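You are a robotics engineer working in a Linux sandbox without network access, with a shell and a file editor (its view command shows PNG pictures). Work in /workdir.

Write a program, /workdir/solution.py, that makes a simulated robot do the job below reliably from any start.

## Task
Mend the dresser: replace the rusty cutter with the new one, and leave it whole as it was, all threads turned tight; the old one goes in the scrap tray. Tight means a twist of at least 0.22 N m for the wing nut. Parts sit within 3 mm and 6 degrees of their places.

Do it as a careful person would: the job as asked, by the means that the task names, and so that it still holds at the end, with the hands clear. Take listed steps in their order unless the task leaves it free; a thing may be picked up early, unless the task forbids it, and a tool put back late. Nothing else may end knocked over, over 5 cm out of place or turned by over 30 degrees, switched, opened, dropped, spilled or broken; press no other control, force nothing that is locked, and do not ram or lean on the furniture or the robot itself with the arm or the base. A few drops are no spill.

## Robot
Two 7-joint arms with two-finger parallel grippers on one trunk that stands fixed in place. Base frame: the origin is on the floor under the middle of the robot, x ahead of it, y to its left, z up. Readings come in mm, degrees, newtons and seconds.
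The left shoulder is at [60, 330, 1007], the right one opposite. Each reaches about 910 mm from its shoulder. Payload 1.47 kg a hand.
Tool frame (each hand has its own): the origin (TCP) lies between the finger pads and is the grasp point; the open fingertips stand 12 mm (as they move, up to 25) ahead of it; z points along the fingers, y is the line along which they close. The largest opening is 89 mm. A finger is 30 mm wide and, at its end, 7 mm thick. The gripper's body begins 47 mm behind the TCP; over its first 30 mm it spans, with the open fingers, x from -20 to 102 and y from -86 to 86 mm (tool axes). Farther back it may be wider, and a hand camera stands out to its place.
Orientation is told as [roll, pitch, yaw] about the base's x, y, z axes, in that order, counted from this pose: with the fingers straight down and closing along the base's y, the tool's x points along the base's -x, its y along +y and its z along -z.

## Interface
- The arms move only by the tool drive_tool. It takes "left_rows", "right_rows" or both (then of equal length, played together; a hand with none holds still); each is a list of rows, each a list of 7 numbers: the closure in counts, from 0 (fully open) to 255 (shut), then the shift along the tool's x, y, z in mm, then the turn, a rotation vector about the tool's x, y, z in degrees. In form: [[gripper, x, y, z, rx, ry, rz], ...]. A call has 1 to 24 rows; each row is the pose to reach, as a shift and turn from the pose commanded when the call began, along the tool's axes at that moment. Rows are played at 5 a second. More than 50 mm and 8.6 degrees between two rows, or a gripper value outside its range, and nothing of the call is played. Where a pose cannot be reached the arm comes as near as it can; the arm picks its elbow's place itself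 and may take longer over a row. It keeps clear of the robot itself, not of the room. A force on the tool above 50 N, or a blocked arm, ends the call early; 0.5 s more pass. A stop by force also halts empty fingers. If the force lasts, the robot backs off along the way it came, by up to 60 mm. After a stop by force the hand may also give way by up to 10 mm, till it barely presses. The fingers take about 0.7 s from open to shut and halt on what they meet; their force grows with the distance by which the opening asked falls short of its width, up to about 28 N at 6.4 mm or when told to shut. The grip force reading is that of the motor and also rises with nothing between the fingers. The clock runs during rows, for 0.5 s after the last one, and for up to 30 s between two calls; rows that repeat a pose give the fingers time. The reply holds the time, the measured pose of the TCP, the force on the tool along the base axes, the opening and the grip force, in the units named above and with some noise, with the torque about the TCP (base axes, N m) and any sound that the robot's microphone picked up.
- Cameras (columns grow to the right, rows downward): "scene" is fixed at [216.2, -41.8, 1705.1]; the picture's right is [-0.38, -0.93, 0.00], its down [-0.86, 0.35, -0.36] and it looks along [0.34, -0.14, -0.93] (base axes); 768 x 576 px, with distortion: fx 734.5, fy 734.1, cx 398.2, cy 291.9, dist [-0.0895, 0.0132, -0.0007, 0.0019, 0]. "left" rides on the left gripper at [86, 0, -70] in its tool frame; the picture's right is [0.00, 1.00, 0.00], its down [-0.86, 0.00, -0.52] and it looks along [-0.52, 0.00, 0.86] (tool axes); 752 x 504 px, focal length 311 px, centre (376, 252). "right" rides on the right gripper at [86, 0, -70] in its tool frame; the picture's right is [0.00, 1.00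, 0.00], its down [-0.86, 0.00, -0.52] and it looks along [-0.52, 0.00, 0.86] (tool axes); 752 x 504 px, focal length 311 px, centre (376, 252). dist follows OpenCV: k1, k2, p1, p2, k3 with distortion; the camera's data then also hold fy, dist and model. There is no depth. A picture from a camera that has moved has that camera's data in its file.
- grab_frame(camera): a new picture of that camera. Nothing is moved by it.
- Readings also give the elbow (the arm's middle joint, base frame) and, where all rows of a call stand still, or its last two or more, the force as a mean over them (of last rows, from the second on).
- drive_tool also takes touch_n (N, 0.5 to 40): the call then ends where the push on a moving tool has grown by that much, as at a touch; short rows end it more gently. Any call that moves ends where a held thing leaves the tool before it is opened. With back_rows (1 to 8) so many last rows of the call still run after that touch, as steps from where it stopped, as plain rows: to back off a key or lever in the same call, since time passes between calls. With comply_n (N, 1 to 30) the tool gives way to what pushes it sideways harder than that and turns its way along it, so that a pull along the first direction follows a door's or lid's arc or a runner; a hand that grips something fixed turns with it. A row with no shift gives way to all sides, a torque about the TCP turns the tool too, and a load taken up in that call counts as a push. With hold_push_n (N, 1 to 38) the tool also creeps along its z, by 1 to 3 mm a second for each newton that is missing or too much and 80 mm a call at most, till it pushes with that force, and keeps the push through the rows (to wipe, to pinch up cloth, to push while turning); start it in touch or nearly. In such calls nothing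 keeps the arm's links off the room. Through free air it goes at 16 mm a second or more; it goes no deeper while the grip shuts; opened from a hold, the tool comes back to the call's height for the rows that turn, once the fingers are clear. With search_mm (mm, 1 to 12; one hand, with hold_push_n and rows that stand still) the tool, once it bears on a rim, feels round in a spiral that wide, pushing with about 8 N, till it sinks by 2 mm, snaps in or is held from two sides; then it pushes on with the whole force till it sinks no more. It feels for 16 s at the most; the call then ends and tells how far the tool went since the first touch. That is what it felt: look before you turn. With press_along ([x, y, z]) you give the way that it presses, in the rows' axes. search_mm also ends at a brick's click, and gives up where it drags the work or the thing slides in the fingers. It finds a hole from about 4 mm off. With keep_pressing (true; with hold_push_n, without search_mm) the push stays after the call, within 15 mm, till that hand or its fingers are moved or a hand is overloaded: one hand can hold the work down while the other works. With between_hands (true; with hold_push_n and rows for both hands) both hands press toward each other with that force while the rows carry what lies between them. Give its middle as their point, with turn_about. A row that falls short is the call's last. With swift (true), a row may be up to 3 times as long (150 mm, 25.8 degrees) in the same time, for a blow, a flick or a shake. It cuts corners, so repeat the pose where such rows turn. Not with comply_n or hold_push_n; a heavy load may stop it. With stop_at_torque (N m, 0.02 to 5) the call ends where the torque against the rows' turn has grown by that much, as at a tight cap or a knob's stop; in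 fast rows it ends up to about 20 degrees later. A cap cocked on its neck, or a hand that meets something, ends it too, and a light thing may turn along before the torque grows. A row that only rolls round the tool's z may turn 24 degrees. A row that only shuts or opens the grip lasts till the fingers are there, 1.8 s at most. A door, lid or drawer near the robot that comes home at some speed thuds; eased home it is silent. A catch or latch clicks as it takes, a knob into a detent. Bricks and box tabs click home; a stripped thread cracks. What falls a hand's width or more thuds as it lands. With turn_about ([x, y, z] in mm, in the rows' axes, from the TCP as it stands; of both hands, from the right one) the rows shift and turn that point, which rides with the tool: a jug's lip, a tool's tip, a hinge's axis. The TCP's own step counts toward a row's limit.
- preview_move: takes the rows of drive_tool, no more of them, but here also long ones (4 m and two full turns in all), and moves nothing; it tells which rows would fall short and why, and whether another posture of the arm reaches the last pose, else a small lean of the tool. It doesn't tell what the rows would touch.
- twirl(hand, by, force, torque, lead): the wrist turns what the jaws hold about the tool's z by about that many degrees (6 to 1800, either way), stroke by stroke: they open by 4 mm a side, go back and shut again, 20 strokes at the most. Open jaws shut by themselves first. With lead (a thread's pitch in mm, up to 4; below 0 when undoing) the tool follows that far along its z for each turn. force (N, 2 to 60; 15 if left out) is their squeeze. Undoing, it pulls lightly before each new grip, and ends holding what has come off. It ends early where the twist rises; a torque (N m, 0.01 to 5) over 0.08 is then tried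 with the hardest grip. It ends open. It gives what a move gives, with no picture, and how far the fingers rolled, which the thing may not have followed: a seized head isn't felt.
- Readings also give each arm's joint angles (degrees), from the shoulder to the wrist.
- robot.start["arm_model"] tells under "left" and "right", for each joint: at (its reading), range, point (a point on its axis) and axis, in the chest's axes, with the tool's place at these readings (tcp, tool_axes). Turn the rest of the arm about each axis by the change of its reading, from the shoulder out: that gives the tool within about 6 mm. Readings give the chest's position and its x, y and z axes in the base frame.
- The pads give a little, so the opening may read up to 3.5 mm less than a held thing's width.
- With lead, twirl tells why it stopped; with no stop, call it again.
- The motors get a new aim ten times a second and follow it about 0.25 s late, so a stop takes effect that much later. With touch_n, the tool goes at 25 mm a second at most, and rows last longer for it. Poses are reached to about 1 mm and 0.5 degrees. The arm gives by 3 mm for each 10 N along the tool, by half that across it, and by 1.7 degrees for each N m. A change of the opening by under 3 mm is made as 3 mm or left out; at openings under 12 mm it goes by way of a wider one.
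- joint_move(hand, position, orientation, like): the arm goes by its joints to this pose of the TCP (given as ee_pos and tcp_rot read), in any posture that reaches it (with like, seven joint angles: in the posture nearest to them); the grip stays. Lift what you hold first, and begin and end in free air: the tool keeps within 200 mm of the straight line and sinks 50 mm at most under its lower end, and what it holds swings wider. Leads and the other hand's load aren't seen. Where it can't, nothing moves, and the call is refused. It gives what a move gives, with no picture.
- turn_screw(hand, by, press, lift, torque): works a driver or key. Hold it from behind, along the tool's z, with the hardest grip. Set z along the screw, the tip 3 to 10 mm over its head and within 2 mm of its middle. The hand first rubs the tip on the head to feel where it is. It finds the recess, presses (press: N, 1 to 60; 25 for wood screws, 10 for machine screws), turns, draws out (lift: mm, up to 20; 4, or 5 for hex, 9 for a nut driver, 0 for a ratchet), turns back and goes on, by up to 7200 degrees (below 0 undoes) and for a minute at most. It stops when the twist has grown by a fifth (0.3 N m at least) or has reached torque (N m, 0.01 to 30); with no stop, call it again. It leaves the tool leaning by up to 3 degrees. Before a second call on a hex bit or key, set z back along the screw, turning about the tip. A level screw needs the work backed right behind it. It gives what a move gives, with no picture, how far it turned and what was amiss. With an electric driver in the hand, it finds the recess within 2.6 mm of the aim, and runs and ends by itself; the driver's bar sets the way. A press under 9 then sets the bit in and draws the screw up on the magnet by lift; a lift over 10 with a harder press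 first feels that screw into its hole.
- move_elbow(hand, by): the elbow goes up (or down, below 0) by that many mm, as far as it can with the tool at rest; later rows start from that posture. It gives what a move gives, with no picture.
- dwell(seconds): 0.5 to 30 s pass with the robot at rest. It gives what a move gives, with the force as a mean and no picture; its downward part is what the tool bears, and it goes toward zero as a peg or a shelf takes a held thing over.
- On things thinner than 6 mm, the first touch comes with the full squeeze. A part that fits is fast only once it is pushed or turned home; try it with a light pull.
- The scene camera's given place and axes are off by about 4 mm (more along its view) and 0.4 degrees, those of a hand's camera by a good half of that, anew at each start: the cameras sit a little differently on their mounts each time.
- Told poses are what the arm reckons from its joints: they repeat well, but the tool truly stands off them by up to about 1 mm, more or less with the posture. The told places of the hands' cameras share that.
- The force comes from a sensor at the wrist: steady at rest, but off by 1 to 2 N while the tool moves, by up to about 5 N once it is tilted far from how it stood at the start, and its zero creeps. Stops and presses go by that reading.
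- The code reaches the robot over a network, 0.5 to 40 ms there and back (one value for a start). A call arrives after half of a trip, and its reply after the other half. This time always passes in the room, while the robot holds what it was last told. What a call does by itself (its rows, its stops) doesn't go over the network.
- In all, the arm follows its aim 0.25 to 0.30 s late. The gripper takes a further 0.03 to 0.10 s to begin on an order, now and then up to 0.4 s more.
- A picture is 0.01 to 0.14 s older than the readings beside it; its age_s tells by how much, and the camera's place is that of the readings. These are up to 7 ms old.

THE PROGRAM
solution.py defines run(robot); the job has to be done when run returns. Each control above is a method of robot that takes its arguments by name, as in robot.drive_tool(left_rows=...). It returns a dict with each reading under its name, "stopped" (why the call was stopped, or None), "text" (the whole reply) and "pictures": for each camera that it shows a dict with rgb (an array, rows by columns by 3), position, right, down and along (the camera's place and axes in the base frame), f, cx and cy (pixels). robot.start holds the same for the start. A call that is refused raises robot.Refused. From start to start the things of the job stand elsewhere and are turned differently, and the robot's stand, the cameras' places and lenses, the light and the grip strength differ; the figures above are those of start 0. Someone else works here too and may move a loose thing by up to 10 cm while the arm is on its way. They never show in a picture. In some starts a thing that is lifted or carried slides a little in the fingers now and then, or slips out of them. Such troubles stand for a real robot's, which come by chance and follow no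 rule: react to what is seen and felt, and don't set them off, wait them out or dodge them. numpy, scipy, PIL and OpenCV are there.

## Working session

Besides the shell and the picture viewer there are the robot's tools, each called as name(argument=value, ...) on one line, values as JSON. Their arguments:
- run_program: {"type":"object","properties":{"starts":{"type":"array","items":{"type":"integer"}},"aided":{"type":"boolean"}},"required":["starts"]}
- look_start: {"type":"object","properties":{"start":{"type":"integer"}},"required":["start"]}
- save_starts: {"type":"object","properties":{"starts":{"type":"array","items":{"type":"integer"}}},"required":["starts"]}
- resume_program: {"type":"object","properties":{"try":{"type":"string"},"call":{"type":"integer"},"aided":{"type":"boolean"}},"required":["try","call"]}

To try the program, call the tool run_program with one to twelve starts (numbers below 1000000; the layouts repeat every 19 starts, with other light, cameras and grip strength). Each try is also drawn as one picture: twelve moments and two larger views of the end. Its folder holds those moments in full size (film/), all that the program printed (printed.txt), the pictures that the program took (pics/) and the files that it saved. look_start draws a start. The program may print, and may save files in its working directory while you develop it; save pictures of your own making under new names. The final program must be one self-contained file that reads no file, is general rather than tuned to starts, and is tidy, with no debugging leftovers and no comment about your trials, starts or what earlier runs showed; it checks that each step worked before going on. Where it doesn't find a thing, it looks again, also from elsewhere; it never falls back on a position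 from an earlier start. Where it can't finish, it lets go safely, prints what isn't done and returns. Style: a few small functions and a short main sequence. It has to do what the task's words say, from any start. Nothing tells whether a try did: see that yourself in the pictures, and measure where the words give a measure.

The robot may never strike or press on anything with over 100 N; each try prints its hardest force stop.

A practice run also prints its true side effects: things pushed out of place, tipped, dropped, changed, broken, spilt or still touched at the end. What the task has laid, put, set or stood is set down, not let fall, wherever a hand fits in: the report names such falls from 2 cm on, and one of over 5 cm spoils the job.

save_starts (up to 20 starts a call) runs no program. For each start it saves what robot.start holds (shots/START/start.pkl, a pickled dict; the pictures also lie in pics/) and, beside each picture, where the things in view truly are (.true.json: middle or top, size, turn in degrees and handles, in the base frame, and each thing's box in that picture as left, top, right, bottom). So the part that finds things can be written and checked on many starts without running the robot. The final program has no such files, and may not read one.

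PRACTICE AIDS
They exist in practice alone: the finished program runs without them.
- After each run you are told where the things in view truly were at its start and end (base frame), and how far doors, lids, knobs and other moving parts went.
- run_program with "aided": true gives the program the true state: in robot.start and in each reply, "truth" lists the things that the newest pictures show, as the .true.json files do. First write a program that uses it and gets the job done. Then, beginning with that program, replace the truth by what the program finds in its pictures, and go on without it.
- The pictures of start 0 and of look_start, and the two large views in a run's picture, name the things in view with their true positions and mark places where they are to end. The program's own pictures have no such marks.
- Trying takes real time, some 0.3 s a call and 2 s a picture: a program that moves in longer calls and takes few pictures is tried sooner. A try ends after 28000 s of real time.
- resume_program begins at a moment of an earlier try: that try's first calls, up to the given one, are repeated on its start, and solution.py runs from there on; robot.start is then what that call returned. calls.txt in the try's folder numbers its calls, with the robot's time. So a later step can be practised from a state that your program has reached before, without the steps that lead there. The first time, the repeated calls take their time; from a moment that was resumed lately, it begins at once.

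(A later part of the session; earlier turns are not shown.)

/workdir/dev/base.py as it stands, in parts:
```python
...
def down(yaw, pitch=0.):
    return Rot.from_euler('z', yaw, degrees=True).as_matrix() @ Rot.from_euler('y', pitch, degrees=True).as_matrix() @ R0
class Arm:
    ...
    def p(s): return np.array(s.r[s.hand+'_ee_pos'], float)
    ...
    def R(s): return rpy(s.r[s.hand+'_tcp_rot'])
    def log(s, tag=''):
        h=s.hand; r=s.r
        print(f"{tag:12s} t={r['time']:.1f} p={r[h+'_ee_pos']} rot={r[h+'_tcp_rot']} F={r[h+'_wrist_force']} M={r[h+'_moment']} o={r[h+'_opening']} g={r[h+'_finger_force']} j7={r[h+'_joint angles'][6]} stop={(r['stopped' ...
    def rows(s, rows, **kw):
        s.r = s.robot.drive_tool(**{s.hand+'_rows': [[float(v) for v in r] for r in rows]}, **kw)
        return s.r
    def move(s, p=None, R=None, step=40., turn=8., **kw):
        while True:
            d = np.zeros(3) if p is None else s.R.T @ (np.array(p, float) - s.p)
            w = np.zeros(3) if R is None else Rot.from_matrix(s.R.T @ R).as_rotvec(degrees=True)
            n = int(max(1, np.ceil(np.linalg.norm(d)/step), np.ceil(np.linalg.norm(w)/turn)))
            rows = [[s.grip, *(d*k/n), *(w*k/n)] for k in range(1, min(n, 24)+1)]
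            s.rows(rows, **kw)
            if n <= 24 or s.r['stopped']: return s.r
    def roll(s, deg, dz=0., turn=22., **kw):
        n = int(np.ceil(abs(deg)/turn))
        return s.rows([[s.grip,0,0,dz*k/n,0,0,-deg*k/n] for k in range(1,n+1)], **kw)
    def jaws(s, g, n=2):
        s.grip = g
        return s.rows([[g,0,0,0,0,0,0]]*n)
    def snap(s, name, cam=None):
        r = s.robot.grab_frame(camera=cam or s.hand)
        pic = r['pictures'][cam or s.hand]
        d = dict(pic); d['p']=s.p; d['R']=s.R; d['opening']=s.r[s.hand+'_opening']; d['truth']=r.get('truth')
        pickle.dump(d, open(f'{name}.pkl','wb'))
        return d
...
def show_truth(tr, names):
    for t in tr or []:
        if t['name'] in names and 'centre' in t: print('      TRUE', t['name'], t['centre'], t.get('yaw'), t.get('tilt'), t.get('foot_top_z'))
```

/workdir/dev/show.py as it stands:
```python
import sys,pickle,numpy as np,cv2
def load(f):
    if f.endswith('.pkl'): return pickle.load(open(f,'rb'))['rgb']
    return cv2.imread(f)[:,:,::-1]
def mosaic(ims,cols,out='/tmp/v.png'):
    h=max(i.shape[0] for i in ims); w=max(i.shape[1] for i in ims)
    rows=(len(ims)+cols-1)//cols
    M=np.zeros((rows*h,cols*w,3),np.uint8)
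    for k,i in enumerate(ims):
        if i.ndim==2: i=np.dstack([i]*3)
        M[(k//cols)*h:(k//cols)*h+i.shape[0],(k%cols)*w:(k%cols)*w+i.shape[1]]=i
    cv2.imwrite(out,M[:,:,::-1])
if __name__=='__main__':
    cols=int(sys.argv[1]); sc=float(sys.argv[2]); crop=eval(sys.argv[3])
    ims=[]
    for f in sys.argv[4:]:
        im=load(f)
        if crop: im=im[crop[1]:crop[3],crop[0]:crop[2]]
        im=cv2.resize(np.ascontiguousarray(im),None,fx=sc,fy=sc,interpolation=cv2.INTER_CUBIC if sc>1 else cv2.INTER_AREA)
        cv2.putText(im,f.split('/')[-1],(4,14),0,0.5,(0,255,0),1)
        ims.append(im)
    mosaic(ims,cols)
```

```bash
cd /workdir/dev; R=../runs/004_start0; cut -c1-200 $R/printed.txt | head -32; grep TRUE $R/printed.txt;  python3 show.py 3 2.5 "(260,170,500,400)" $R/h0.pkl $R/n0.pkl $R/up.pkl
```

```text
             t=8.0 p=[610.7, -148.8, 859.9] rot=[0.3, 0.1, 90.0] F=[0.2, 0.1, -0.1] M=[-0.01, 0.03, 0.0] o=54.0 g=0.1 j7=86.1 stop=
shut         t=9.4 p=[610.0, -148.7, 860.0] rot=[0.2, -0.2, 90.0] F=[-1.4, -2.2, 0.3] M=[-0.02, 0.08, 0.03] o=16.8 g=27.6 j7=85.8 stop=
roll         t=10.3 p=[610.2, -148.7, 860.0] rot=[0.2, -0.1, 99.9] F=[-1.7, -2.9, 0.7] M=[0.01, -0.01, -0.03] o=16.8 g=27.8 j7=76.6 stop=
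roll         t=11.1 p=[610.3, -148.6, 860.0] rot=[0.1, 0.0, 110.0] F=[-1.6, -2.4, 0.6] M=[-0.01, 0.01, -0.03] o=16.8 g=27.8 j7=67.2 stop=
roll         t=11.8 p=[610.5, -148.5, 860.1] rot=[0.1, 0.1, 120.0] F=[0.6, -0.9, -0.2] M=[-0.03, 0.03, 0.0] o=16.8 g=28.1 j7=58.7 stop=
roll         t=12.6 p=[610.6, -148.5, 860.0] rot=[0.0, 0.1, 129.8] F=[0.3, -0.6, -0.4] M=[0.0, 0.0, -0.02] o=16.8 g=27.4 j7=49.4 stop=
roll         t=13.4 p=[610.7, -148.3, 860.0] rot=[-0.1, 0.2, 140.0] F=[0.5, -0.2, -0.2] M=[0.02, 0.04, 0.0] o=16.8 g=28.3 j7=39.8 stop=
roll         t=14.2 p=[610.9, -148.2, 860.1] rot=[0.0, 0.0, 150.2] F=[0.7, 0.7, 0.0] M=[0.0, 0.04, -0.03] o=16.8 g=27.9 j7=30.9 stop=
rolled       t=16.0 p=[609.7, -146.6, 860.7] rot=[0.1, 0.3, -89.5] F=[-1.2, 2.0, 0.9] M=[0.03, 0.01, -0.03] o=16.8 g=27.9 j7=-83.3 stop=
pull         t=17.2 p=[609.7, -146.6, 860.7] rot=[0.1, 0.3, -89.5] F=[0.3, 2.4, -2.4] M=[0.09, -0.09, -0.01] o=16.8 g=27.5 j7=-83.3 stop=
      TRUE wing nut [610.0, -148.0, 843.0] 90.0 0 [833.0, 854.0]
back         t=21.8 p=[611.0, -147.9, 860.9] rot=[-0.1, -0.3, 90.1] F=[-0.1, -0.3, 0.2] M=[0.04, -0.01, 0.01] o=54.0 g=0.0 j7=82.3 stop=
shut         t=23.2 p=[610.1, -148.7, 860.5] rot=[0.1, -0.3, 90.0] F=[-1.6, -0.3, 0.2] M=[0.01, 0.05, 0.02] o=16.8 g=27.4 j7=82.4 stop=
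rolled       t=25.6 p=[609.7, -146.6, 861.2] rot=[0.1, 0.1, -89.6] F=[-0.7, 2.1, 0.6] M=[0.03, -0.01, 0.01] o=16.8 g=27.7 j7=-83.0 stop=
pull         t=26.8 p=[609.7, -146.6, 861.2] rot=[0.2, 0.1, -89.6] F=[0.9, 2.4, -2.8] M=[0.08, -0.08, 0.01] o=16.8 g=28.2 j7=-83.1 stop=
      TRUE wing nut [610.0, -148.0, 844.0] -90.0 0 [833.0, 854.0]
back         t=31.4 p=[610.1, -147.8, 861.2] rot=[-0.2, -0.2, 89.9] F=[-0.1, 0.1, 0.2] M=[-0.01, -0.03, 0.01] o=54.0 g=0.0 j7=82.3 stop=
shut         t=33.0 p=[609.9, -147.9, 860.9] rot=[-0.1, -0.2, 90.0] F=[-0.2, -0.2, 0.1] M=[0.02, 0.08, 0.02] o=16.8 g=27.7 j7=82.2 stop=
rolled       t=35.4 p=[609.9, -147.5, 861.4] rot=[0.1, 0.3, -89.5] F=[-2.0, 1.8, 1.0] M=[-0.02, -0.03, -0.03] o=16.8 g=28.1 j7=-83.4 stop=
pull         t=36.5 p=[609.9, -147.5, 861.4] rot=[0.2, 0.4, -89.5] F=[0.2, 2.7, -2.9] M=[0.01, -0.09, 0.04] o=16.8 g=28.0 j7=-83.4 stop=
      TRUE wing nut [610.0, -148.0, 844.0] 91.0 0 [834.0, 855.0]
back         t=41.1 p=[610.5, -148.7, 861.6] rot=[-0.1, -0.2, 89.9] F=[-0.2, -0.3, -0.1] M=[0.05, -0.03, 0.01] o=54.0 g=0.1 j7=82.6 stop=
shut         t=42.5 p=[610.2, -148.7, 861.4] rot=[0.0, -0.2, 89.9] F=[-1.5, -0.4, 0.0] M=[0.07, 0.11, 0.0] o=16.8 g=28.4 j7=82.6 stop=
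rolled       t=44.9 p=[609.7, -146.7, 862.1] rot=[0.1, 0.3, -89.8] F=[-1.0, 2.3, 0.9] M=[0.0, 0.01, -0.01] o=16.8 g=27.6 j7=-82.9 stop=
pull         t=46.1 p=[609.7, -146.7, 862.1] rot=[0.2, 0.3, -89.8] F=[0.7, 2.7, -2.6] M=[0.03, -0.1, -0.01] o=16.8 g=27.4 j7=-83.0 stop=
      TRUE wing nut [610.0, -148.0, 845.0] -89.0 0 [834.0, 855.0]
back         t=50.7 p=[610.0, -148.4, 862.5] rot=[0.0, -0.2, 90.0] F=[0.0, 0.4, 0.4] M=[-0.07, 0.0, 0.01] o=54.0 g=0.1 j7=82.6 stop=
shut         t=52.1 p=[610.0, -147.9, 862.0] rot=[0.1, -0.1, 90.1] F=[-2.1, -0.9, -0.1] M=[0.02, 0.05, 0.0] o=16.8 g=28.7 j7=82.6 stop=
rolled       t=54.5 p=[609.7, -147.0, 862.7] rot=[0.2, 0.1, -89.7] F=[-1.7, 2.6, 0.7] M=[0.02, -0.01, -0.03] o=16.8 g=27.8 j7=-82.7 stop=
pull         t=55.7 p=[609.7, -147.0, 862.7] rot=[0.2, 0.1, -89.7] F=[0.0, 2.7, -2.8] M=[0.03, -0.07, -0.02] o=16.8 g=28.1 j7=-82.7 stop=
      TRUE wing nut [610.0, -148.0, 846.0] 91.0 0 [835.0, 856.0]
back         t=60.3 p=[610.6, -148.0, 863.2] rot=[0.0, -0.2, 89.9] F=[0.2, 0.1, -0.1] M=[-0.02, 0.02, 0.01] o=54.0 g=0.1 j7=82.8 stop=
      TRUE wing nut [610.0, -148.0, 843.0] 90.0 0 [833.0, 854.0]
      TRUE wing nut [610.0, -148.0, 844.0] -90.0 0 [833.0, 854.0]
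      TRUE wing nut [610.0, -148.0, 844.0] 91.0 0 [834.0, 855.0]
      TRUE wing nut [610.0, -148.0, 845.0] -89.0 0 [834.0, 855.0]
      TRUE wing nut [610.0, -148.0, 846.0] 91.0 0 [835.0, 856.0]
      TRUE wing nut [610.0, -148.0, 846.0] -89.0 0 [836.0, 857.0]
      TRUE wing nut [610.0, -148.0, 847.0] 91.0 0 [836.0, 857.0]
      TRUE wing nut [610.0, -148.0, 847.0] -89.0 0 [837.0, 858.0]
      TRUE wing nut [610.0, -148.0, 848.0] 91.0 0 [838.0, 859.0]
      TRUE wing nut [610.0, -148.0, 849.0] -88.0 0 [838.0, 859.0]
      TRUE wing nut [610.0, -148.0, 849.0] 92.0 0 [839.0, 860.0]
      TRUE wing nut [610.0, -149.0, 851.0] -88.0 0 [841.0, 862.0]
      TRUE wing nut [611.0, -150.0, 882.0] -84.0 0 [872.0, 893.0]
```

View /tmp/v.png

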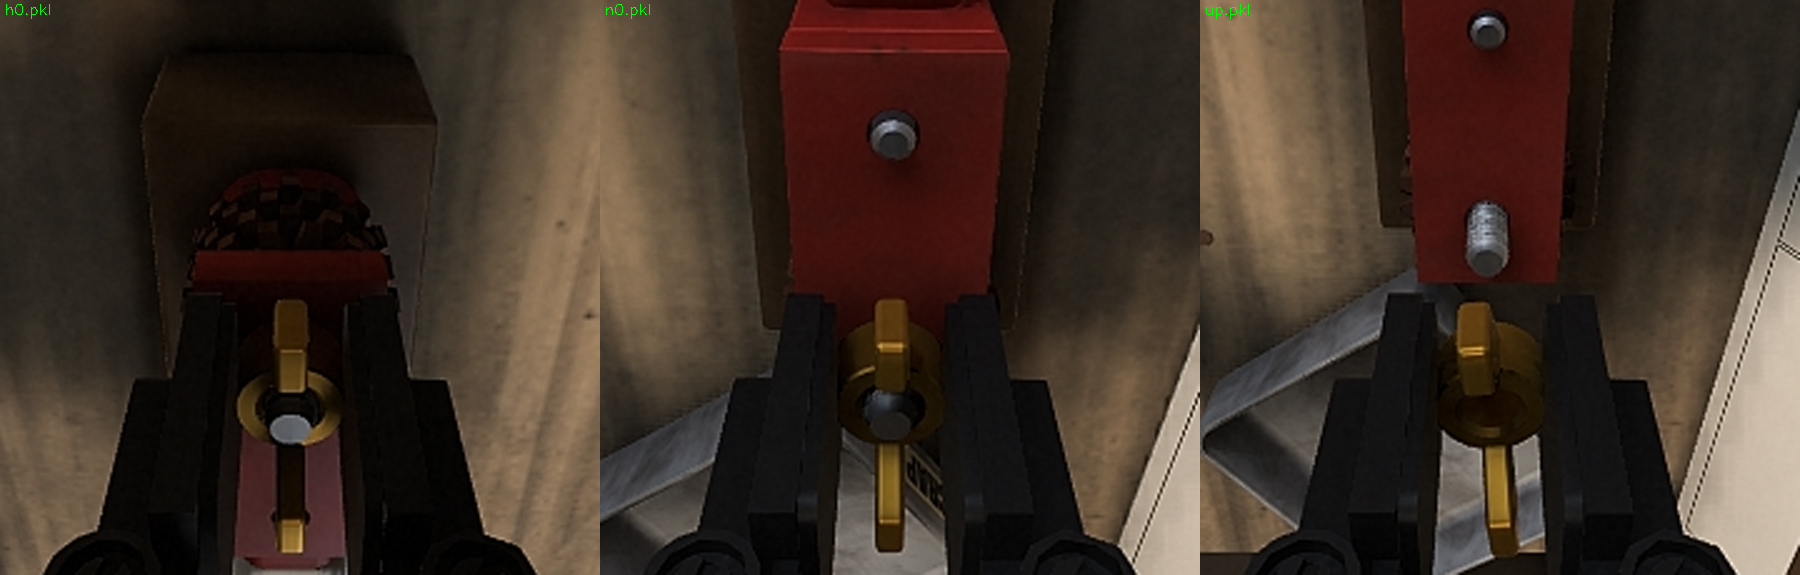

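```bash
cd /workdir/dev; cat > e3.py <<'EOF'
def fine(A,p,R,n=3,tag=''):
    for k in range(n):
        A.move(p,R)
        print('   fine',tag,k,np.round(A.p-p,2), np.round(Rot.from_matrix(A.R@R.T).as_rotvec(degrees=True),2))
def setdown(A,p,R):
    A.move([p[0],p[1],p[2]+8],R); A.move([p[0],p[1],p[2]-4],R,touch_n=3,step=1.5); A.log('set')
def run(robot):
    A=Arm(robot,'right'); A.grip=255
    S=np.array([610,-148.]); R=down(270)
    A.move([610,-148,910],R); A.snap('nut_air')
    A.move([480,-130,900],R); setdown(A,[480,-130,788],R); A.jaws(100); A.move([480,-130,810],R); A.jaws(0); d=A.snap('nut_table'); show_truth(d['truth'],['wing nut'])
    A.move([480,-130,900],R); A.move([610,-130,900],R); fine(A,np.array([610,-130,870]),R,4); A.snap('plate0')
    A.grip=100
    fine(A,np.array([610,-130,850.5]),R,4); A.snap('plate1'); A.jaws(255); A.log('plate'); A.snap('plate2')
    for k in range(5):
        A.rows([[255,0,0,-2,0,0,0],[255,0,0,-4,0,0,0],[255,0,0,-6,0,0,0]]); A.log('lift')
    d=A.snap('plate3'); show_truth(d['truth'],['side plate'])
    A.move([480,-30,880],R); setdown(A,[480,-30,786.5],R); A.jaws(100); A.move([480,-30,810],R); A.jaws(0); d=A.snap('plate_table'); show_truth(d['truth'],['side plate'])
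    A.move([480,-30,900],R); A.move([610,-148,900],R); A.snap('cut00'); fine(A,np.array([610,-148,865]),R,2); A.snap('cut0')
    A.grip=60
    fine(A,np.array([610,-148,833]),R,3); A.snap('cut1'); A.jaws(255); A.log('cutter'); A.snap('cut2')
    for k in range(5):
        A.rows([[255,0,0,-3,0,0,0],[255,0,0,-6,0,0,0],[255,0,0,-9,0,0,0]]); A.log('lift')
    d=A.snap('cut3'); show_truth(d['truth'],['rusty cutter'])
    A.move([582,-278,880],down(304)); setdown(A,[582,-278,793],down(304)); A.jaws(100); A.move([582,-278,850]); A.jaws(0); d=A.snap('tray'); show_truth(d['truth'],['rusty cutter'])
    A.move([610,-148,900],R); A.snap('bare00'); A.move([610,-148,865],R); A.snap('bare0'); A.roll(-90); A.snap('bare1'); A.roll(-90); A.snap('bare2'); A.roll(180)
    A.move([466,-275,900],R); A.move([466,-275,820],R); A.snap('new0'); A.grip=60; fine(A,np.array([466,-275,789]),R,2); A.snap('new1'); A.jaws(255); A.log('new'); A.snap('new2')
    A.move([466,-275,890],R); A.move([610,-148,890],R); fine(A,np.array([610,-148,880]),R,3); d=A.snap('new3'); show_truth(d['truth'],['new cutter'])
EOF
cat base.py e3.py > ../solution.py
```

```text
(no output)
```

resume_program(try="runs/004_start0", call=95, aided=true)

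```text
start 0: the program ran to its end; ended at 202 s after 84 calls; force stops 0; side effects: none; picture: runs/005_start0/film.png
truly, at the start (base frame, mm): new cutter middle [466.0, -275.0, 770.0], turned 118.0 degrees; side plate middle [610.0, -130.0, 828.0], turned -90.0 degrees; wing nut middle [610.0, -148.0, 842.0], turned -90.0 degrees; rusty cutter middle [610.0, -148.0, 814.0], turned -90.0 degrees; scrap tray top [582.0, -278.0, 764.0], turned 124.0 degrees; scrap tray middle [582.0, -278.0, 774.0], turned 124.0 degrees
truly, at the end (base frame, mm): new cutter middle [471.0, -222.0, 770.0], turned 118.0 degrees; side plate middle [481.0, -30.0, 764.0], turned -90.0 degrees; wing nut middle [481.0, -130.0, 770.0], turned -83.0 degrees; rusty cutter middle [583.0, -278.0, 774.0], turned -56.0 degrees; scrap tray top [583.0, -278.0, 764.0], turned 124.0 degrees; scrap tray middle [583.0, -278.0, 774.0], turned 124.0 degrees; leaflet middle [795.0, -134.0, 893.0], turned -94.0 degrees; microfibre cloth middle [621.0, 279.0, 763.0], its own corners [[447.0, 440.0, 763.0], [462.0, 116.0, 764.0], [785.0, 125.0, 763.0], [770.0, 448.0, 765.0]], 100% lying open
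=[0.0, 0.04, -0.01] o=30.0 g=27.7 j7=-82.7 stop=
lift         t=149.5 p=[610.9, -129.0, 875.0] rot=[-0.5, -0.1, -89.9] F=[0.3, -0.2, -1.4] M=[0.01, 0.04, -0.01] o=30.0 g=27.6 j7=-82.6 stop=
lift         t=150.7 p=[610.7, -129.4, 881.0] rot=[-0.5, -0.1, -89.9] F=[0.3, 0.0, -1.1] M=[0.0, 0.04, 0.01] o=30.0 g=27.6 j7=-82.5 stop=
      TRUE side plate [611.0, -130.0, 857.0] -90.0 2 [851.0, 862.0]
set          t=155.4 p=[480.5, -29.2, 789.6] rot=[0.0, 0.3, -89.7] F=[0.2, 0.0, 0.0] M=[0.07, 0.06, 0.0] o=30.0 g=27.2 j7=-69.3 stop=stopped in row 6 (right hand): the force on the tool changed by as muc
      TRUE side plate [481.0, -30.0, 764.0] -90.0 0 [760.0, 768.0]
   fine  0 [ 0.  -1.4  1.3] [-0.2  0.   0. ]
   fine  1 [-0.3  1.1 -0.9] [-0.3  0.   0. ]
   fine  0 [ 0.3 -0.4  0.3] [ 0.2 -0.2 -0. ]
   fine  1 [-0.7 -0.2 -0.6] [ 0.2 -0.2 -0. ]
   fine  2 [ 0.6  0.6 -0.1] [-0.1  0.5 -0. ]
cutter       t=167.6 p=[610.3, -147.2, 833.4] rot=[-0.6, -0.1, -89.9] F=[-2.7, 0.0, 0.9] M=[-0.01, 0.02, 0.01] o=37.6 g=27.3 j7=-86.7 stop=
lift         t=168.8 p=[610.7, -147.6, 841.2] rot=[-0.6, 0.0, -89.9] F=[-2.5, 0.6, -1.8] M=[0.0, 0.08, 0.01] o=37.6 g=27.7 j7=-86.5 stop=
lift         t=170.0 p=[610.4, -147.3, 850.4] rot=[-0.7, 0.0, -90.0] F=[-3.0, 1.0, -2.1] M=[-0.02, 0.04, 0.0] o=37.6 g=27.7 j7=-86.2 stop=
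lift         t=171.2 p=[610.6, -147.6, 860.0] rot=[-0.6, -0.1, -89.9] F=[-2.3, 0.8, -2.1] M=[-0.02, 0.05, 0.0] o=37.6 g=27.4 j7=-86.0 stop=
lift         t=172.4 p=[610.8, -147.8, 869.2] rot=[-0.6, 0.0, -89.9] F=[-0.7, 0.1, -1.4] M=[0.02, 0.05, 0.01] o=37.6 g=27.3 j7=-85.7 stop=
lift         t=173.6 p=[610.9, -147.3, 878.1] rot=[-0.5, -0.1, -89.9] F=[0.1, 0.0, -1.3] M=[0.0, 0.02, 0.01] o=37.6 g=27.8 j7=-85.4 stop=
      TRUE rusty cutter [611.0, -148.0, 859.0] -90.0 0 [849.0, 869.0]
set          t=178.4 p=[582.7, -277.7, 793.6] rot=[0.2, 0.2, -55.8] F=[-0.2, 0.3, 0.0] M=[-0.03, 0.0, 0.0] o=37.6 g=27.7 j7=-133.9 stop=stopped in row 7 (right hand): the force on the tool changed by as muc
      TRUE rusty cutter [583.0, -278.0, 774.0] -56.0 0 [764.0, 784.0]
   fine  0 [ 0.1  0.  -0.2] [-0.2 -0.1  0.1]
   fine  1 [ 0.2  0.  -0.1] [-0.2 -0.1  0.1]
new          t=196.9 p=[466.0, -275.2, 788.8] rot=[0.2, 0.1, -90.3] F=[0.3, 0.0, -0.1] M=[0.0, 0.05, 0.0] o=0.0 g=22.4 j7=-93.8 stop=
   fine  0 [-0.4 -0.7  0.8] [ 0.   0.2 -0.1]
   fine  1 [-0.1  0.5 -0.8] [-0.2 -0.3 -0.1]
   fine  2 [ 0.   0.2 -0.1] [ 0.5 -0.  -0.1]
      TRUE new cutter [471.0, -222.0, 770.0] 118.0 0 [760.0, 780.0]
```

```bash
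cd /workdir/dev; R=../runs/005_start0; cut -c1-160 $R/printed.txt | head -17;  python3 show.py 4 1.3 "(196,90,556,420)" $R/{nut_table,plate0,plate2,plate3,plate_table,cut0,cut2,cut3,tray,bare0,bare1,bare2}.pkl
```

```text
set          t=129.9 p=[480.7, -129.1, 787.0] rot=[0.1, 0.2, -90.0] F=[0.2, 0.0, 0.1] M=[-0.02, 0.03, 0.01] o=16.8 g=28.1 j7=-76.9 stop=stopped in row 9 (right 
      TRUE wing nut [481.0, -130.0, 770.0] -83.0 0 [760.0, 781.0]
   fine  0 [-0.4 -0.6  0.9] [ 0.2 -0.1 -0.5]
   fine  1 [ 0.8  0.2 -0.2] [-0.3  0.1 -0. ]
   fine  2 [-0.2  0.8 -0.2] [ 0.2 -0.1 -0. ]
   fine  3 [-0.6 -0.7  0.8] [-0.1  0.   0. ]
   fine  0 [ 0.2  0.  -0.6] [-0.3 -0.   0.1]
   fine  1 [ 0.1 -0.2  0.6] [ 0.2 -0.2 -0. ]
   fine  2 [-0.1 -0.4 -0.6] [ 0.2 -0.2 -0. ]
   fine  3 [0.7 0.7 0.5] [-0.1  0.5  0.1]
plate        t=144.7 p=[610.4, -129.3, 850.8] rot=[-0.6, -0.1, -90.0] F=[0.1, 0.1, -0.1] M=[-0.02, 0.02, 0.0] o=30.0 g=27.8 j7=-83.8 stop=
lift         t=145.9 p=[609.9, -128.8, 856.4] rot=[-0.6, -0.1, -89.9] F=[0.2, 0.0, -1.2] M=[-0.01, 0.04, 0.01] o=30.0 g=28.2 j7=-82.9 stop=
lift         t=147.1 p=[610.2, -129.0, 862.5] rot=[-0.5, -0.1, -90.0] F=[0.4, 0.0, -1.2] M=[-0.01, 0.07, 0.0] o=30.0 g=27.9 j7=-82.8 stop=
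lift         t=148.3 p=[610.2, -129.6, 868.9] rot=[-0.5, -0.1, -90.0] F=[0.2, -0.1, -1.2] M=[0.0, 0.04, -0.01] o=30.0 g=27.7 j7=-82.7 stop=
lift         t=149.5 p=[610.9, -129.0, 875.0] rot=[-0.5, -0.1, -89.9] F=[0.3, -0.2, -1.4] M=[0.01, 0.04, -0.01] o=30.0 g=27.6 j7=-82.6 stop=
lift         t=150.7 p=[610.7, -129.4, 881.0] rot=[-0.5, -0.1, -89.9] F=[0.3, 0.0, -1.1] M=[0.0, 0.04, 0.01] o=30.0 g=27.6 j7=-82.5 stop=
      TRUE side plate [611.0, -130.0, 857.0] -90.0 2 [851.0, 862.0]
```

View /tmp/v.png

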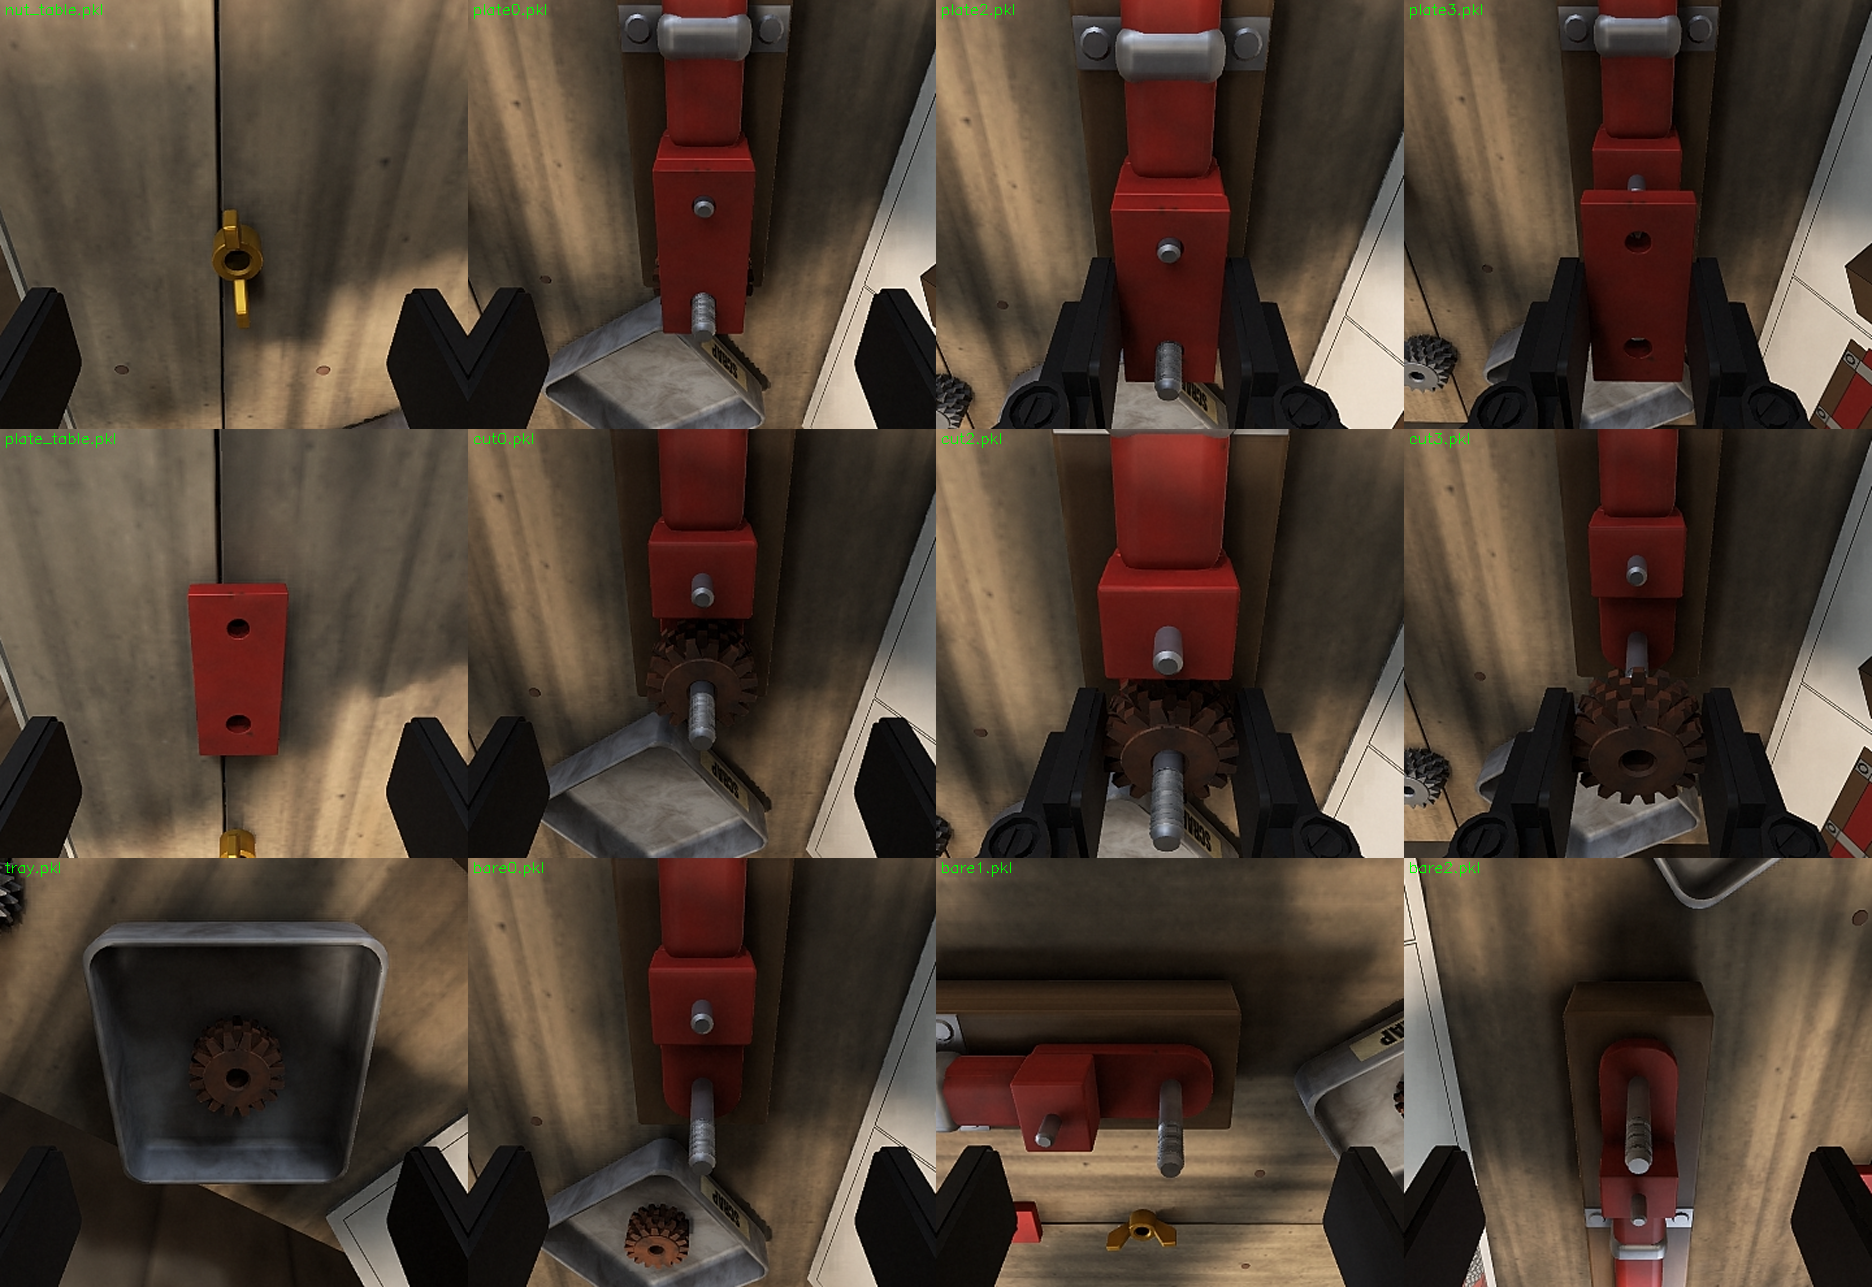

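```bash
cd /workdir/dev; cat > e4.py <<'EOF'
def run(robot):
    A=Arm(robot,'right'); A.grip=100
    R=down(270); P=np.array([610,-148,900.])
    def pr(tag,ref=P): print(f'{tag:8s}',np.round(A.p-ref,2), np.round(Rot.from_matrix(A.R@R.T).as_rotvec(degrees=True),2), A.r['right_joint angles'])
    A.move(P,R); pr('move')
    for k in range(4): A.r=robot.dwell(seconds=0.7); pr('dwell')
    for k in range(2): A.rows([[100,0,0,0,0,0,0]]*3); pr('still')
    for k in range(8): A.rows([[100,0.3,0,0,0,0,0]]); pr('+y.3')
    for k in range(8): A.rows([[100,-0.3,0,0,0,0,0]]); pr('-y.3')
    for k in range(6): A.rows([[100,0,0.3,0,0,0,0]]); pr('+x.3')
    for k in range(6): A.rows([[100,0,-0.3,0,0,0,0]]); pr('-x.3')
    for k in range(8): A.rows([[100,0,0,2,0,0,0]]); pr('-z2',P-[0,0,2*k+2])
    for k in range(2):
        A.rows([[100,0,0,-16,0,0,0]]); pr('up')
        A.rows([[100,0,0,2*j,0,0,0] for j in range(1,9)]); pr('down',P-[0,0,16])
EOF
cat base.py e4.py > ../solution.py
```

```text
(no output)
```

resume_program(try="runs/004_start0", call=95)

```text
start 0: the program ran to its end; ended at 166 s after 47 calls; force stops 0; side effects: none; picture: runs/006_start0/film.png
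truly, at the start (base frame, mm): new cutter middle [466.0, -275.0, 770.0], turned 118.0 degrees; side plate middle [610.0, -130.0, 828.0], turned -90.0 degrees; wing nut middle [610.0, -148.0, 842.0], turned -90.0 degrees; rusty cutter middle [610.0, -148.0, 814.0], turned -90.0 degrees; scrap tray top [582.0, -278.0, 764.0], turned 124.0 degrees; scrap tray middle [582.0, -278.0, 774.0], turned 124.0 degrees
truly, at the end (base frame, mm): new cutter middle [466.0, -275.0, 770.0], turned 118.0 degrees; side plate middle [610.0, -130.0, 828.0], turned -90.0 degrees; wing nut middle [655.0, -218.0, 768.0], turned -138.0 degrees; rusty cutter middle [610.0, -148.0, 814.0], turned -90.0 degrees; scrap tray top [582.0, -278.0, 764.0], turned 125.0 degrees; scrap tray middle [582.0, -278.0, 774.0], turned 125.0 degrees; leaflet middle [795.0, -134.0, 893.0], turned -94.0 degrees; microfibre cloth middle [621.0, 279.0, 763.0], its own corners [[447.0, 440.0, 763.0], [462.0, 116.0, 764.0], [785.0, 125.0, 763.0], [770.0, 448.0, 765.0]], 100% lying open
4 1.3 0.1] [-0.2  0.1 -0. ] [-134.3, -28.3, 146.9, 95.1, 16.9, 61.8, -82.4]
-y.3     [0.4 1.3 0.1] [-0.2  0.1 -0. ] [-134.3, -28.3, 146.9, 95.1, 16.9, 61.8, -82.4]
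-y.3     [0.2 0.1 0.3] [-0.2  0.1 -0. ] [-134.3, -28.2, 146.9, 95.3, 16.8, 61.8, -82.4]
-y.3     [0.2 0.2 0.3] [-0.2  0.1 -0. ] [-134.3, -28.2, 146.9, 95.3, 16.8, 61.8, -82.4]
+x.3     [0.2 0.2 0.3] [-0.2  0.1 -0. ] [-134.3, -28.2, 146.9, 95.3, 16.8, 61.8, -82.4]
+x.3     [0.7 0.  0. ] [-0.2  0.1 -0. ] [-134.4, -28.3, 146.9, 95.1, 16.9, 61.8, -82.5]
+x.3     [ 0.8 -0.2  0. ] [-0.2  0.1 -0. ] [-134.4, -28.3, 146.9, 95.1, 16.9, 61.8, -82.5]
+x.3     [ 0.8 -0.2  0. ] [-0.2  0.1 -0. ] [-134.4, -28.3, 146.9, 95.1, 16.9, 61.8, -82.5]
+x.3     [ 0.8 -0.2  0. ] [-0.2  0.1 -0. ] [-134.4, -28.3, 146.9, 95.1, 16.9, 61.8, -82.5]
+x.3     [2.2 0.5 0.1] [-0.2  0.1 -0. ] [-134.5, -28.6, 146.9, 94.6, 17.0, 62.0, -82.6]
-x.3     [2.2 0.5 0.1] [-0.2  0.1 -0. ] [-134.5, -28.6, 146.9, 94.7, 17.0, 62.0, -82.6]
-x.3     [ 0.8 -0.2  0. ] [-0.2  0.1 -0. ] [-134.3, -28.3, 146.8, 95.1, 16.9, 61.8, -82.5]
-x.3     [0.8 0.  0. ] [-0.2  0.1 -0. ] [-134.4, -28.4, 146.8, 95.1, 16.9, 61.8, -82.5]
-x.3     [ 0.9 -0.1  0. ] [-0.2  0.1 -0. ] [-134.4, -28.4, 146.8, 95.1, 16.9, 61.8, -82.5]
-x.3     [0.1 0.3 0. ] [-0.2  0.1 -0. ] [-134.2, -28.2, 146.7, 95.3, 16.9, 61.7, -82.5]
-x.3     [0.  0.2 0. ] [-0.2  0.1 -0. ] [-134.2, -28.2, 146.7, 95.3, 16.9, 61.8, -82.5]
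-z2      [0.  0.4 0. ] [-0.2  0.1 -0. ] [-134.2, -28.4, 146.7, 95.5, 17.0, 61.5, -82.5]
-z2      [-0.1  0.2  0. ] [-0.2  0.1 -0. ] [-134.2, -28.5, 146.7, 95.6, 17.2, 61.2, -82.6]
-z2      [-0.1  0.1 -0.2] [-0.2  0.1 -0. ] [-134.1, -28.7, 146.7, 95.8, 17.3, 61.0, -82.7]
-z2      [-0.2  0.4 -0.1] [-0.2  0.1 -0. ] [-134.1, -28.8, 146.7, 95.9, 17.4, 60.7, -82.8]
-z2      [-0.1  0.2 -0.4] [-0.2  0.1 -0. ] [-134.1, -29.0, 146.7, 96.1, 17.5, 60.4, -82.9]
-z2      [-0.4  0.  -0.6] [-0.2  0.1 -0. ] [-134.1, -29.1, 146.7, 96.2, 17.7, 60.2, -83.0]
-z2      [ 0.   0.1 -0.6] [-0.2  0.1 -0. ] [-134.1, -29.3, 146.8, 96.4, 17.8, 59.9, -83.1]
-z2      [-0.4  0.  -0.5] [-0.2  0.1 -0. ] [-134.1, -29.4, 146.7, 96.5, 17.9, 59.6, -83.2]
up       [ 0.   0.4 -0.4] [-0.2  0.1 -0. ] [-135.3, -28.0, 148.1, 95.3, 16.1, 61.6, -82.0]
down     [-0.4  0.1 -0.8] [-0.2  0.1 -0. ] [-135.1, -29.1, 148.0, 96.6, 17.2, 59.5, -82.6]
up       [-0.3 -0.5 -0.7] [-0.2  0.1  0.1] [-134.5, -28.1, 147.2, 95.5, 16.6, 61.6, -82.4]
down     [-0.2 -0.1  0. ] [-0.2  0.1 -0. ] [-134.4, -29.3, 147.2, 96.5, 17.6, 59.7, -83.0]
```

```bash
cd /workdir; cat runs/006_start0/printed.txt | head -30
```

```text
move     [0.1 0.3 0.1] [-0.3  0.1 -0. ] [-134.4, -28.2, 147.0, 95.2, 16.7, 61.8, -82.3]
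dwell    [0.1 0.3 0. ] [-0.2  0.1 -0. ] [-134.4, -28.2, 147.0, 95.3, 16.7, 61.8, -82.4]
dwell    [0.1 0.3 0. ] [-0.2  0.1 -0. ] [-134.4, -28.2, 147.0, 95.3, 16.7, 61.8, -82.4]
dwell    [0.1 0.3 0. ] [-0.2  0.1 -0. ] [-134.4, -28.2, 147.0, 95.3, 16.7, 61.8, -82.4]
dwell    [0.1 0.3 0. ] [-0.2  0.1 -0. ] [-134.4, -28.2, 147.0, 95.3, 16.7, 61.8, -82.4]
still    [0.1 0.3 0. ] [-0.2  0.1 -0. ] [-134.4, -28.2, 147.0, 95.3, 16.7, 61.8, -82.4]
still    [0.1 0.3 0. ] [-0.2  0.1 -0. ] [-134.4, -28.2, 147.0, 95.3, 16.7, 61.8, -82.4]
+y.3     [0.1 0.3 0. ] [-0.2  0.1 -0. ] [-134.4, -28.2, 147.0, 95.3, 16.7, 61.8, -82.4]
+y.3     [0.1 0.3 0. ] [-0.2  0.1 -0. ] [-134.4, -28.2, 147.0, 95.3, 16.7, 61.8, -82.4]
+y.3     [0.5 1.4 0. ] [-0.2  0.1 -0. ] [-134.4, -28.3, 147.0, 95.1, 16.8, 61.8, -82.3]
+y.3     [0.5 1.3 0. ] [-0.2  0.1 -0. ] [-134.4, -28.3, 147.0, 95.1, 16.8, 61.8, -82.3]
+y.3     [0.5 1.4 0. ] [-0.2  0.1 -0. ] [-134.4, -28.3, 147.0, 95.1, 16.8, 61.8, -82.3]
+y.3     [-0.4  1.6  0.4] [-0.2  0.1 -0. ] [-134.3, -28.1, 147.0, 95.3, 16.7, 61.7, -82.2]
+y.3     [-0.2  2.5  0.1] [-0.2  0.1 -0. ] [-134.2, -28.3, 147.0, 95.1, 16.8, 61.8, -82.2]
+y.3     [-0.1  2.4  0.1] [-0.2  0.1 -0. ] [-134.2, -28.3, 147.0, 95.1, 16.8, 61.8, -82.2]
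-y.3     [-0.1  2.4  0.1] [-0.2  0.1 -0. ] [-134.2, -28.3, 147.0, 95.1, 16.8, 61.8, -82.2]
-y.3     [-0.1  2.4  0.1] [-0.2  0.1 -0. ] [-134.2, -28.3, 147.0, 95.1, 16.8, 61.8, -82.2]
-y.3     [-0.7  1.4  0.2] [-0.2  0.1 -0. ] [-134.2, -28.1, 146.9, 95.3, 16.8, 61.7, -82.3]
-y.3     [-0.7  1.5  0.2] [-0.2  0.1 -0. ] [-134.2, -28.1, 146.9, 95.3, 16.8, 61.7, -82.3]
-y.3     [0.4 1.3 0.1] [-0.2  0.1 -0. ] [-134.3, -28.3, 146.9, 95.1, 16.9, 61.8, -82.4]
-y.3     [0.4 1.3 0.1] [-0.2  0.1 -0. ] [-134.3, -28.3, 146.9, 95.1, 16.9, 61.8, -82.4]
-y.3     [0.2 0.1 0.3] [-0.2  0.1 -0. ] [-134.3, -28.2, 146.9, 95.3, 16.8, 61.8, -82.4]
-y.3     [0.2 0.2 0.3] [-0.2  0.1 -0. ] [-134.3, -28.2, 146.9, 95.3, 16.8, 61.8, -82.4]
+x.3     [0.2 0.2 0.3] [-0.2  0.1 -0. ] [-134.3, -28.2, 146.9, 95.3, 16.8, 61.8, -82.4]
+x.3     [0.7 0.  0. ] [-0.2  0.1 -0. ] [-134.4, -28.3, 146.9, 95.1, 16.9, 61.8, -82.5]
+x.3     [ 0.8 -0.2  0. ] [-0.2  0.1 -0. ] [-134.4, -28.3, 146.9, 95.1, 16.9, 61.8, -82.5]
+x.3     [ 0.8 -0.2  0. ] [-0.2  0.1 -0. ] [-134.4, -28.3, 146.9, 95.1, 16.9, 61.8, -82.5]
+x.3     [ 0.8 -0.2  0. ] [-0.2  0.1 -0. ] [-134.4, -28.3, 146.9, 95.1, 16.9, 61.8, -82.5]
+x.3     [2.2 0.5 0.1] [-0.2  0.1 -0. ] [-134.5, -28.6, 146.9, 94.6, 17.0, 62.0, -82.6]
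-x.3     [2.2 0.5 0.1] [-0.2  0.1 -0. ] [-134.5, -28.6, 146.9, 94.7, 17.0, 62.0, -82.6]
```

```bash
cd /workdir/dev; cat > base2.py <<'EOF'
import numpy as np, cv2, pickle
from scipy.spatial.transform import Rotation as Rot
R0 = np.diag([-1., 1., -1.])
def rpy(r): return Rot.from_euler('xyz', r, degrees=True).as_matrix() @ R0
def rz(a): return Rot.from_euler('z', a, degrees=True).as_matrix()
def down(yaw): return rz(yaw) @ R0
def reach(o): return np.interp(o,[0,10.7,22,33,44,67,89],[24.5,25.1,25.3,24.9,23.8,19.7,12.3])
def counts(o): return float(np.clip(255*(1-o/88.8),0,255))
class Arm:
    def __init__(s, robot, hand, grip=0):
        s.robot, s.hand, s.r = robot, hand, robot.start
        s.grip = grip
        s.cp, s.cR = s.p, s.R
    @property
    def p(s): return np.array(s.r[s.hand+'_ee_pos'], float)
    @property
    def R(s): return rpy(s.r[s.hand+'_tcp_rot'])
    @property
    def F(s): return np.array(s.r[s.hand+'_wrist_force'], float)
    @property
    def o(s): return s.r[s.hand+'_opening']
    def log(s, tag=''):
        h=s.hand; r=s.r
        print(f"{tag:10s} t={r['time']:.1f} p={r[h+'_ee_pos']} c={np.round(s.cp,1)} rot={r[h+'_tcp_rot']} F={r[h+'_wrist_force']} M={r[h+'_moment']} o={r[h+'_opening']} g={r[h+'_finger_force']} stop={(r['stopped'] or '')[:60]}", *[k+'='+str(v) for k,v in r.items() if not k.startswith(('left','right','chest','text','time','stopped','pictures','truth','arm_model'))])
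    def step(s, d, w, n, hold=0, free=True, **kw):
        """d: base shift, w: tool rotvec"""
        dt = s.cR.T @ d
        rows = [[s.grip, *(dt*k/n), *(np.array(w)*k/n)] for k in range(1, n+1)]
        rows += [rows[-1]]*hold
        s.r = s.robot.drive_tool(**{s.hand+'_rows': [[float(v) for v in r] for r in rows]}, **kw)
        f = 1.
        if s.r['stopped']:
            if np.linalg.norm(w) > np.linalg.norm(d):
                f = Rot.from_matrix(s.cR.T @ s.R).as_rotvec(degrees=True) @ w / (np.array(w) @ w)
            elif np.linalg.norm(d) > 0:
                f = (s.p - s.cp) @ d / (d @ d)
        s.cp = s.cp + f*np.array(d); s.cR = s.cR @ Rot.from_rotvec(f*np.array(w), degrees=True).as_matrix()
        if 'hold_push_n' in kw or 'comply_n' in kw:
            s.cp, s.cR = s.p, s.R
        elif free and not s.r['stopped']:
            s.cp = s.cp + 0.25*(s.p - s.cp)
            s.cR = Rot.from_rotvec(0.25*Rot.from_matrix(s.R @ s.cR.T).as_rotvec()).as_matrix() @ s.cR
        return s.r
    def move(s, p=None, R=None, step=35., turn=8., **kw):
        while True:
            d = np.zeros(3) if p is None else np.array(p, float) - s.cp
            w = np.zeros(3) if R is None else Rot.from_matrix(s.cR.T @ R).as_rotvec(degrees=True)
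            n = int(max(1, np.ceil(np.linalg.norm(d)/step), np.ceil(np.linalg.norm(w)/turn)))
            f = min(1, 22/n)
            s.step(d*f, w*f, min(n,22), **kw)
            if n <= 22 or s.r['stopped']: return s.r
    def roll(s, deg, dz=0., turn=22., **kw):
        return s.step(np.array([0,0,dz]), np.array([0,0,-deg]), int(np.ceil(abs(deg)/turn)), **kw)
    def jaws(s, o=None):
        s.grip = 255 if o is None else counts(o)
        return s.step(np.zeros(3), np.zeros(3), 1, hold=1, free=False)
    def snap(s, name=None, cam=None):
        r = s.robot.grab_frame(camera=cam or s.hand)
        pic = r['pictures'][cam or s.hand]
        d = dict(pic); d['p']=s.p; d['R']=s.R; d['opening']=s.r[s.hand+'_opening']; d['truth']=r.get('truth')
        if name: pickle.dump(d, open(f'{name}.pkl','wb'))
        return d
def things(tr):
    return {t['name']:t for t in tr or [] if 'centre' in t}
def show_truth(tr, names):
    for t in tr or []:
        if t['name'] in names and 'centre' in t: print('      TRUE', t['name'], t['centre'], t.get('yaw'), t.get('tilt'), t.get('foot_top_z'))
EOF
cat > e5.py <<'EOF'
def trial(A,P,R,z0,z1,offs):
    for off in offs:
        A.move([P[0]+off[0],P[1]+off[1],z0+4],R,step=10); A.move([P[0]+off[0],P[1]+off[1],z0],R)
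        A.move([P[0]+off[0],P[1]+off[1],z1],R,touch_n=6,step=1.5,free=False); A.log(str(off))
        A.move([A.cp[0],A.cp[1],z0+4],R,step=8,free=False)
def run(robot):
    A=Arm(robot,'right'); R=down(270)
    A.jaws(89); A.move([471,-222,820],R); A.snap('new0'); A.jaws(65); A.move([471,-222,788],R,step=10); A.snap('new1'); A.jaws(); A.log('new'); A.snap('new2')
    A.move([471,-222,885],R); A.move([610,-148,885],R); d=A.snap('new3'); show_truth(d['truth'],['new cutter'])
    P=[610,-148]
    trial(A,P,R,877,864,[(0,0),(1,0),(2,0),(3,0),(-1,0),(-2,0),(-3,0),(0,1),(0,2),(0,3),(0,-1),(0,-2),(0,-3)])
    A.move([610,-148,880],R); d=A.snap('new4'); show_truth(d['truth'],['new cutter'])
    A.move([613,-146,877],R); A.move([613,-146,864],R,touch_n=3,step=1.5,free=False); A.log('rim')
    A.step(np.zeros(3),np.zeros(3),4,hold_push_n=8,search_mm=5); A.log('search'); print(A.r['text'].split('chest axes')[1]); 
    A.move([A.cp[0],A.cp[1],828],R,touch_n=6,step=3,free=False); A.log('seat')
    d=A.snap('new5'); show_truth(d['truth'],['new cutter'])
    A.jaws(65); A.move([610,-148,880],R); A.snap('new6')
    A.move([481,-30,880],R); A.move([481,-30,815],R); A.jaws(55); A.move([481,-30,786.5],R,step=8); A.jaws(); A.log('plate')
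    A.move([481,-30,880],R); A.move([610,-130,880],R); d=A.snap('pl3'); show_truth(d['truth'],['side plate'])
    P=[610,-130]
    trial(A,P,R,874,848,[(0,0),(1,0),(2,0),(-1,0),(-2,0),(0,1),(0,2),(0,-1),(0,-2)])
    d=A.snap('pl4'); show_truth(d['truth'],['side plate'])
    A.move([610,-130,876],R); A.move([610,-130,848],R,touch_n=6,step=1.5,free=False); A.log('seat'); A.jaws(55); A.move([610,-130,880],R);  d=A.snap('pl5'); show_truth(d['truth'],['side plate'])
    A.move([481,-130,880],R); R=down(277); A.move([481,-130,815],R); A.jaws(50); A.move([481,-130,787],R,step=8); A.jaws(); A.log('nut')
    R=down(270); A.move([481,-130,885]); A.move([610,-148,885],R); d=A.snap('nut3'); show_truth(d['truth'],['wing nut'])
    P=[610,-148]
    trial(A,P,R,875,860,[(0,0),(1,0),(2,0),(3,0),(-1,0),(-2,0),(-3,0),(0,1),(0,2),(0,3),(0,-1),(0,-2),(0,-3)])
    d=A.snap('nut4'); show_truth(d['truth'],['wing nut'])
EOF
cat base2.py e5.py > ../solution.py; tail -2 ../runs/005_start0/calls.txt
```

```text
178 202.1 s drive_tool
179 202.2 s grab_frame
```

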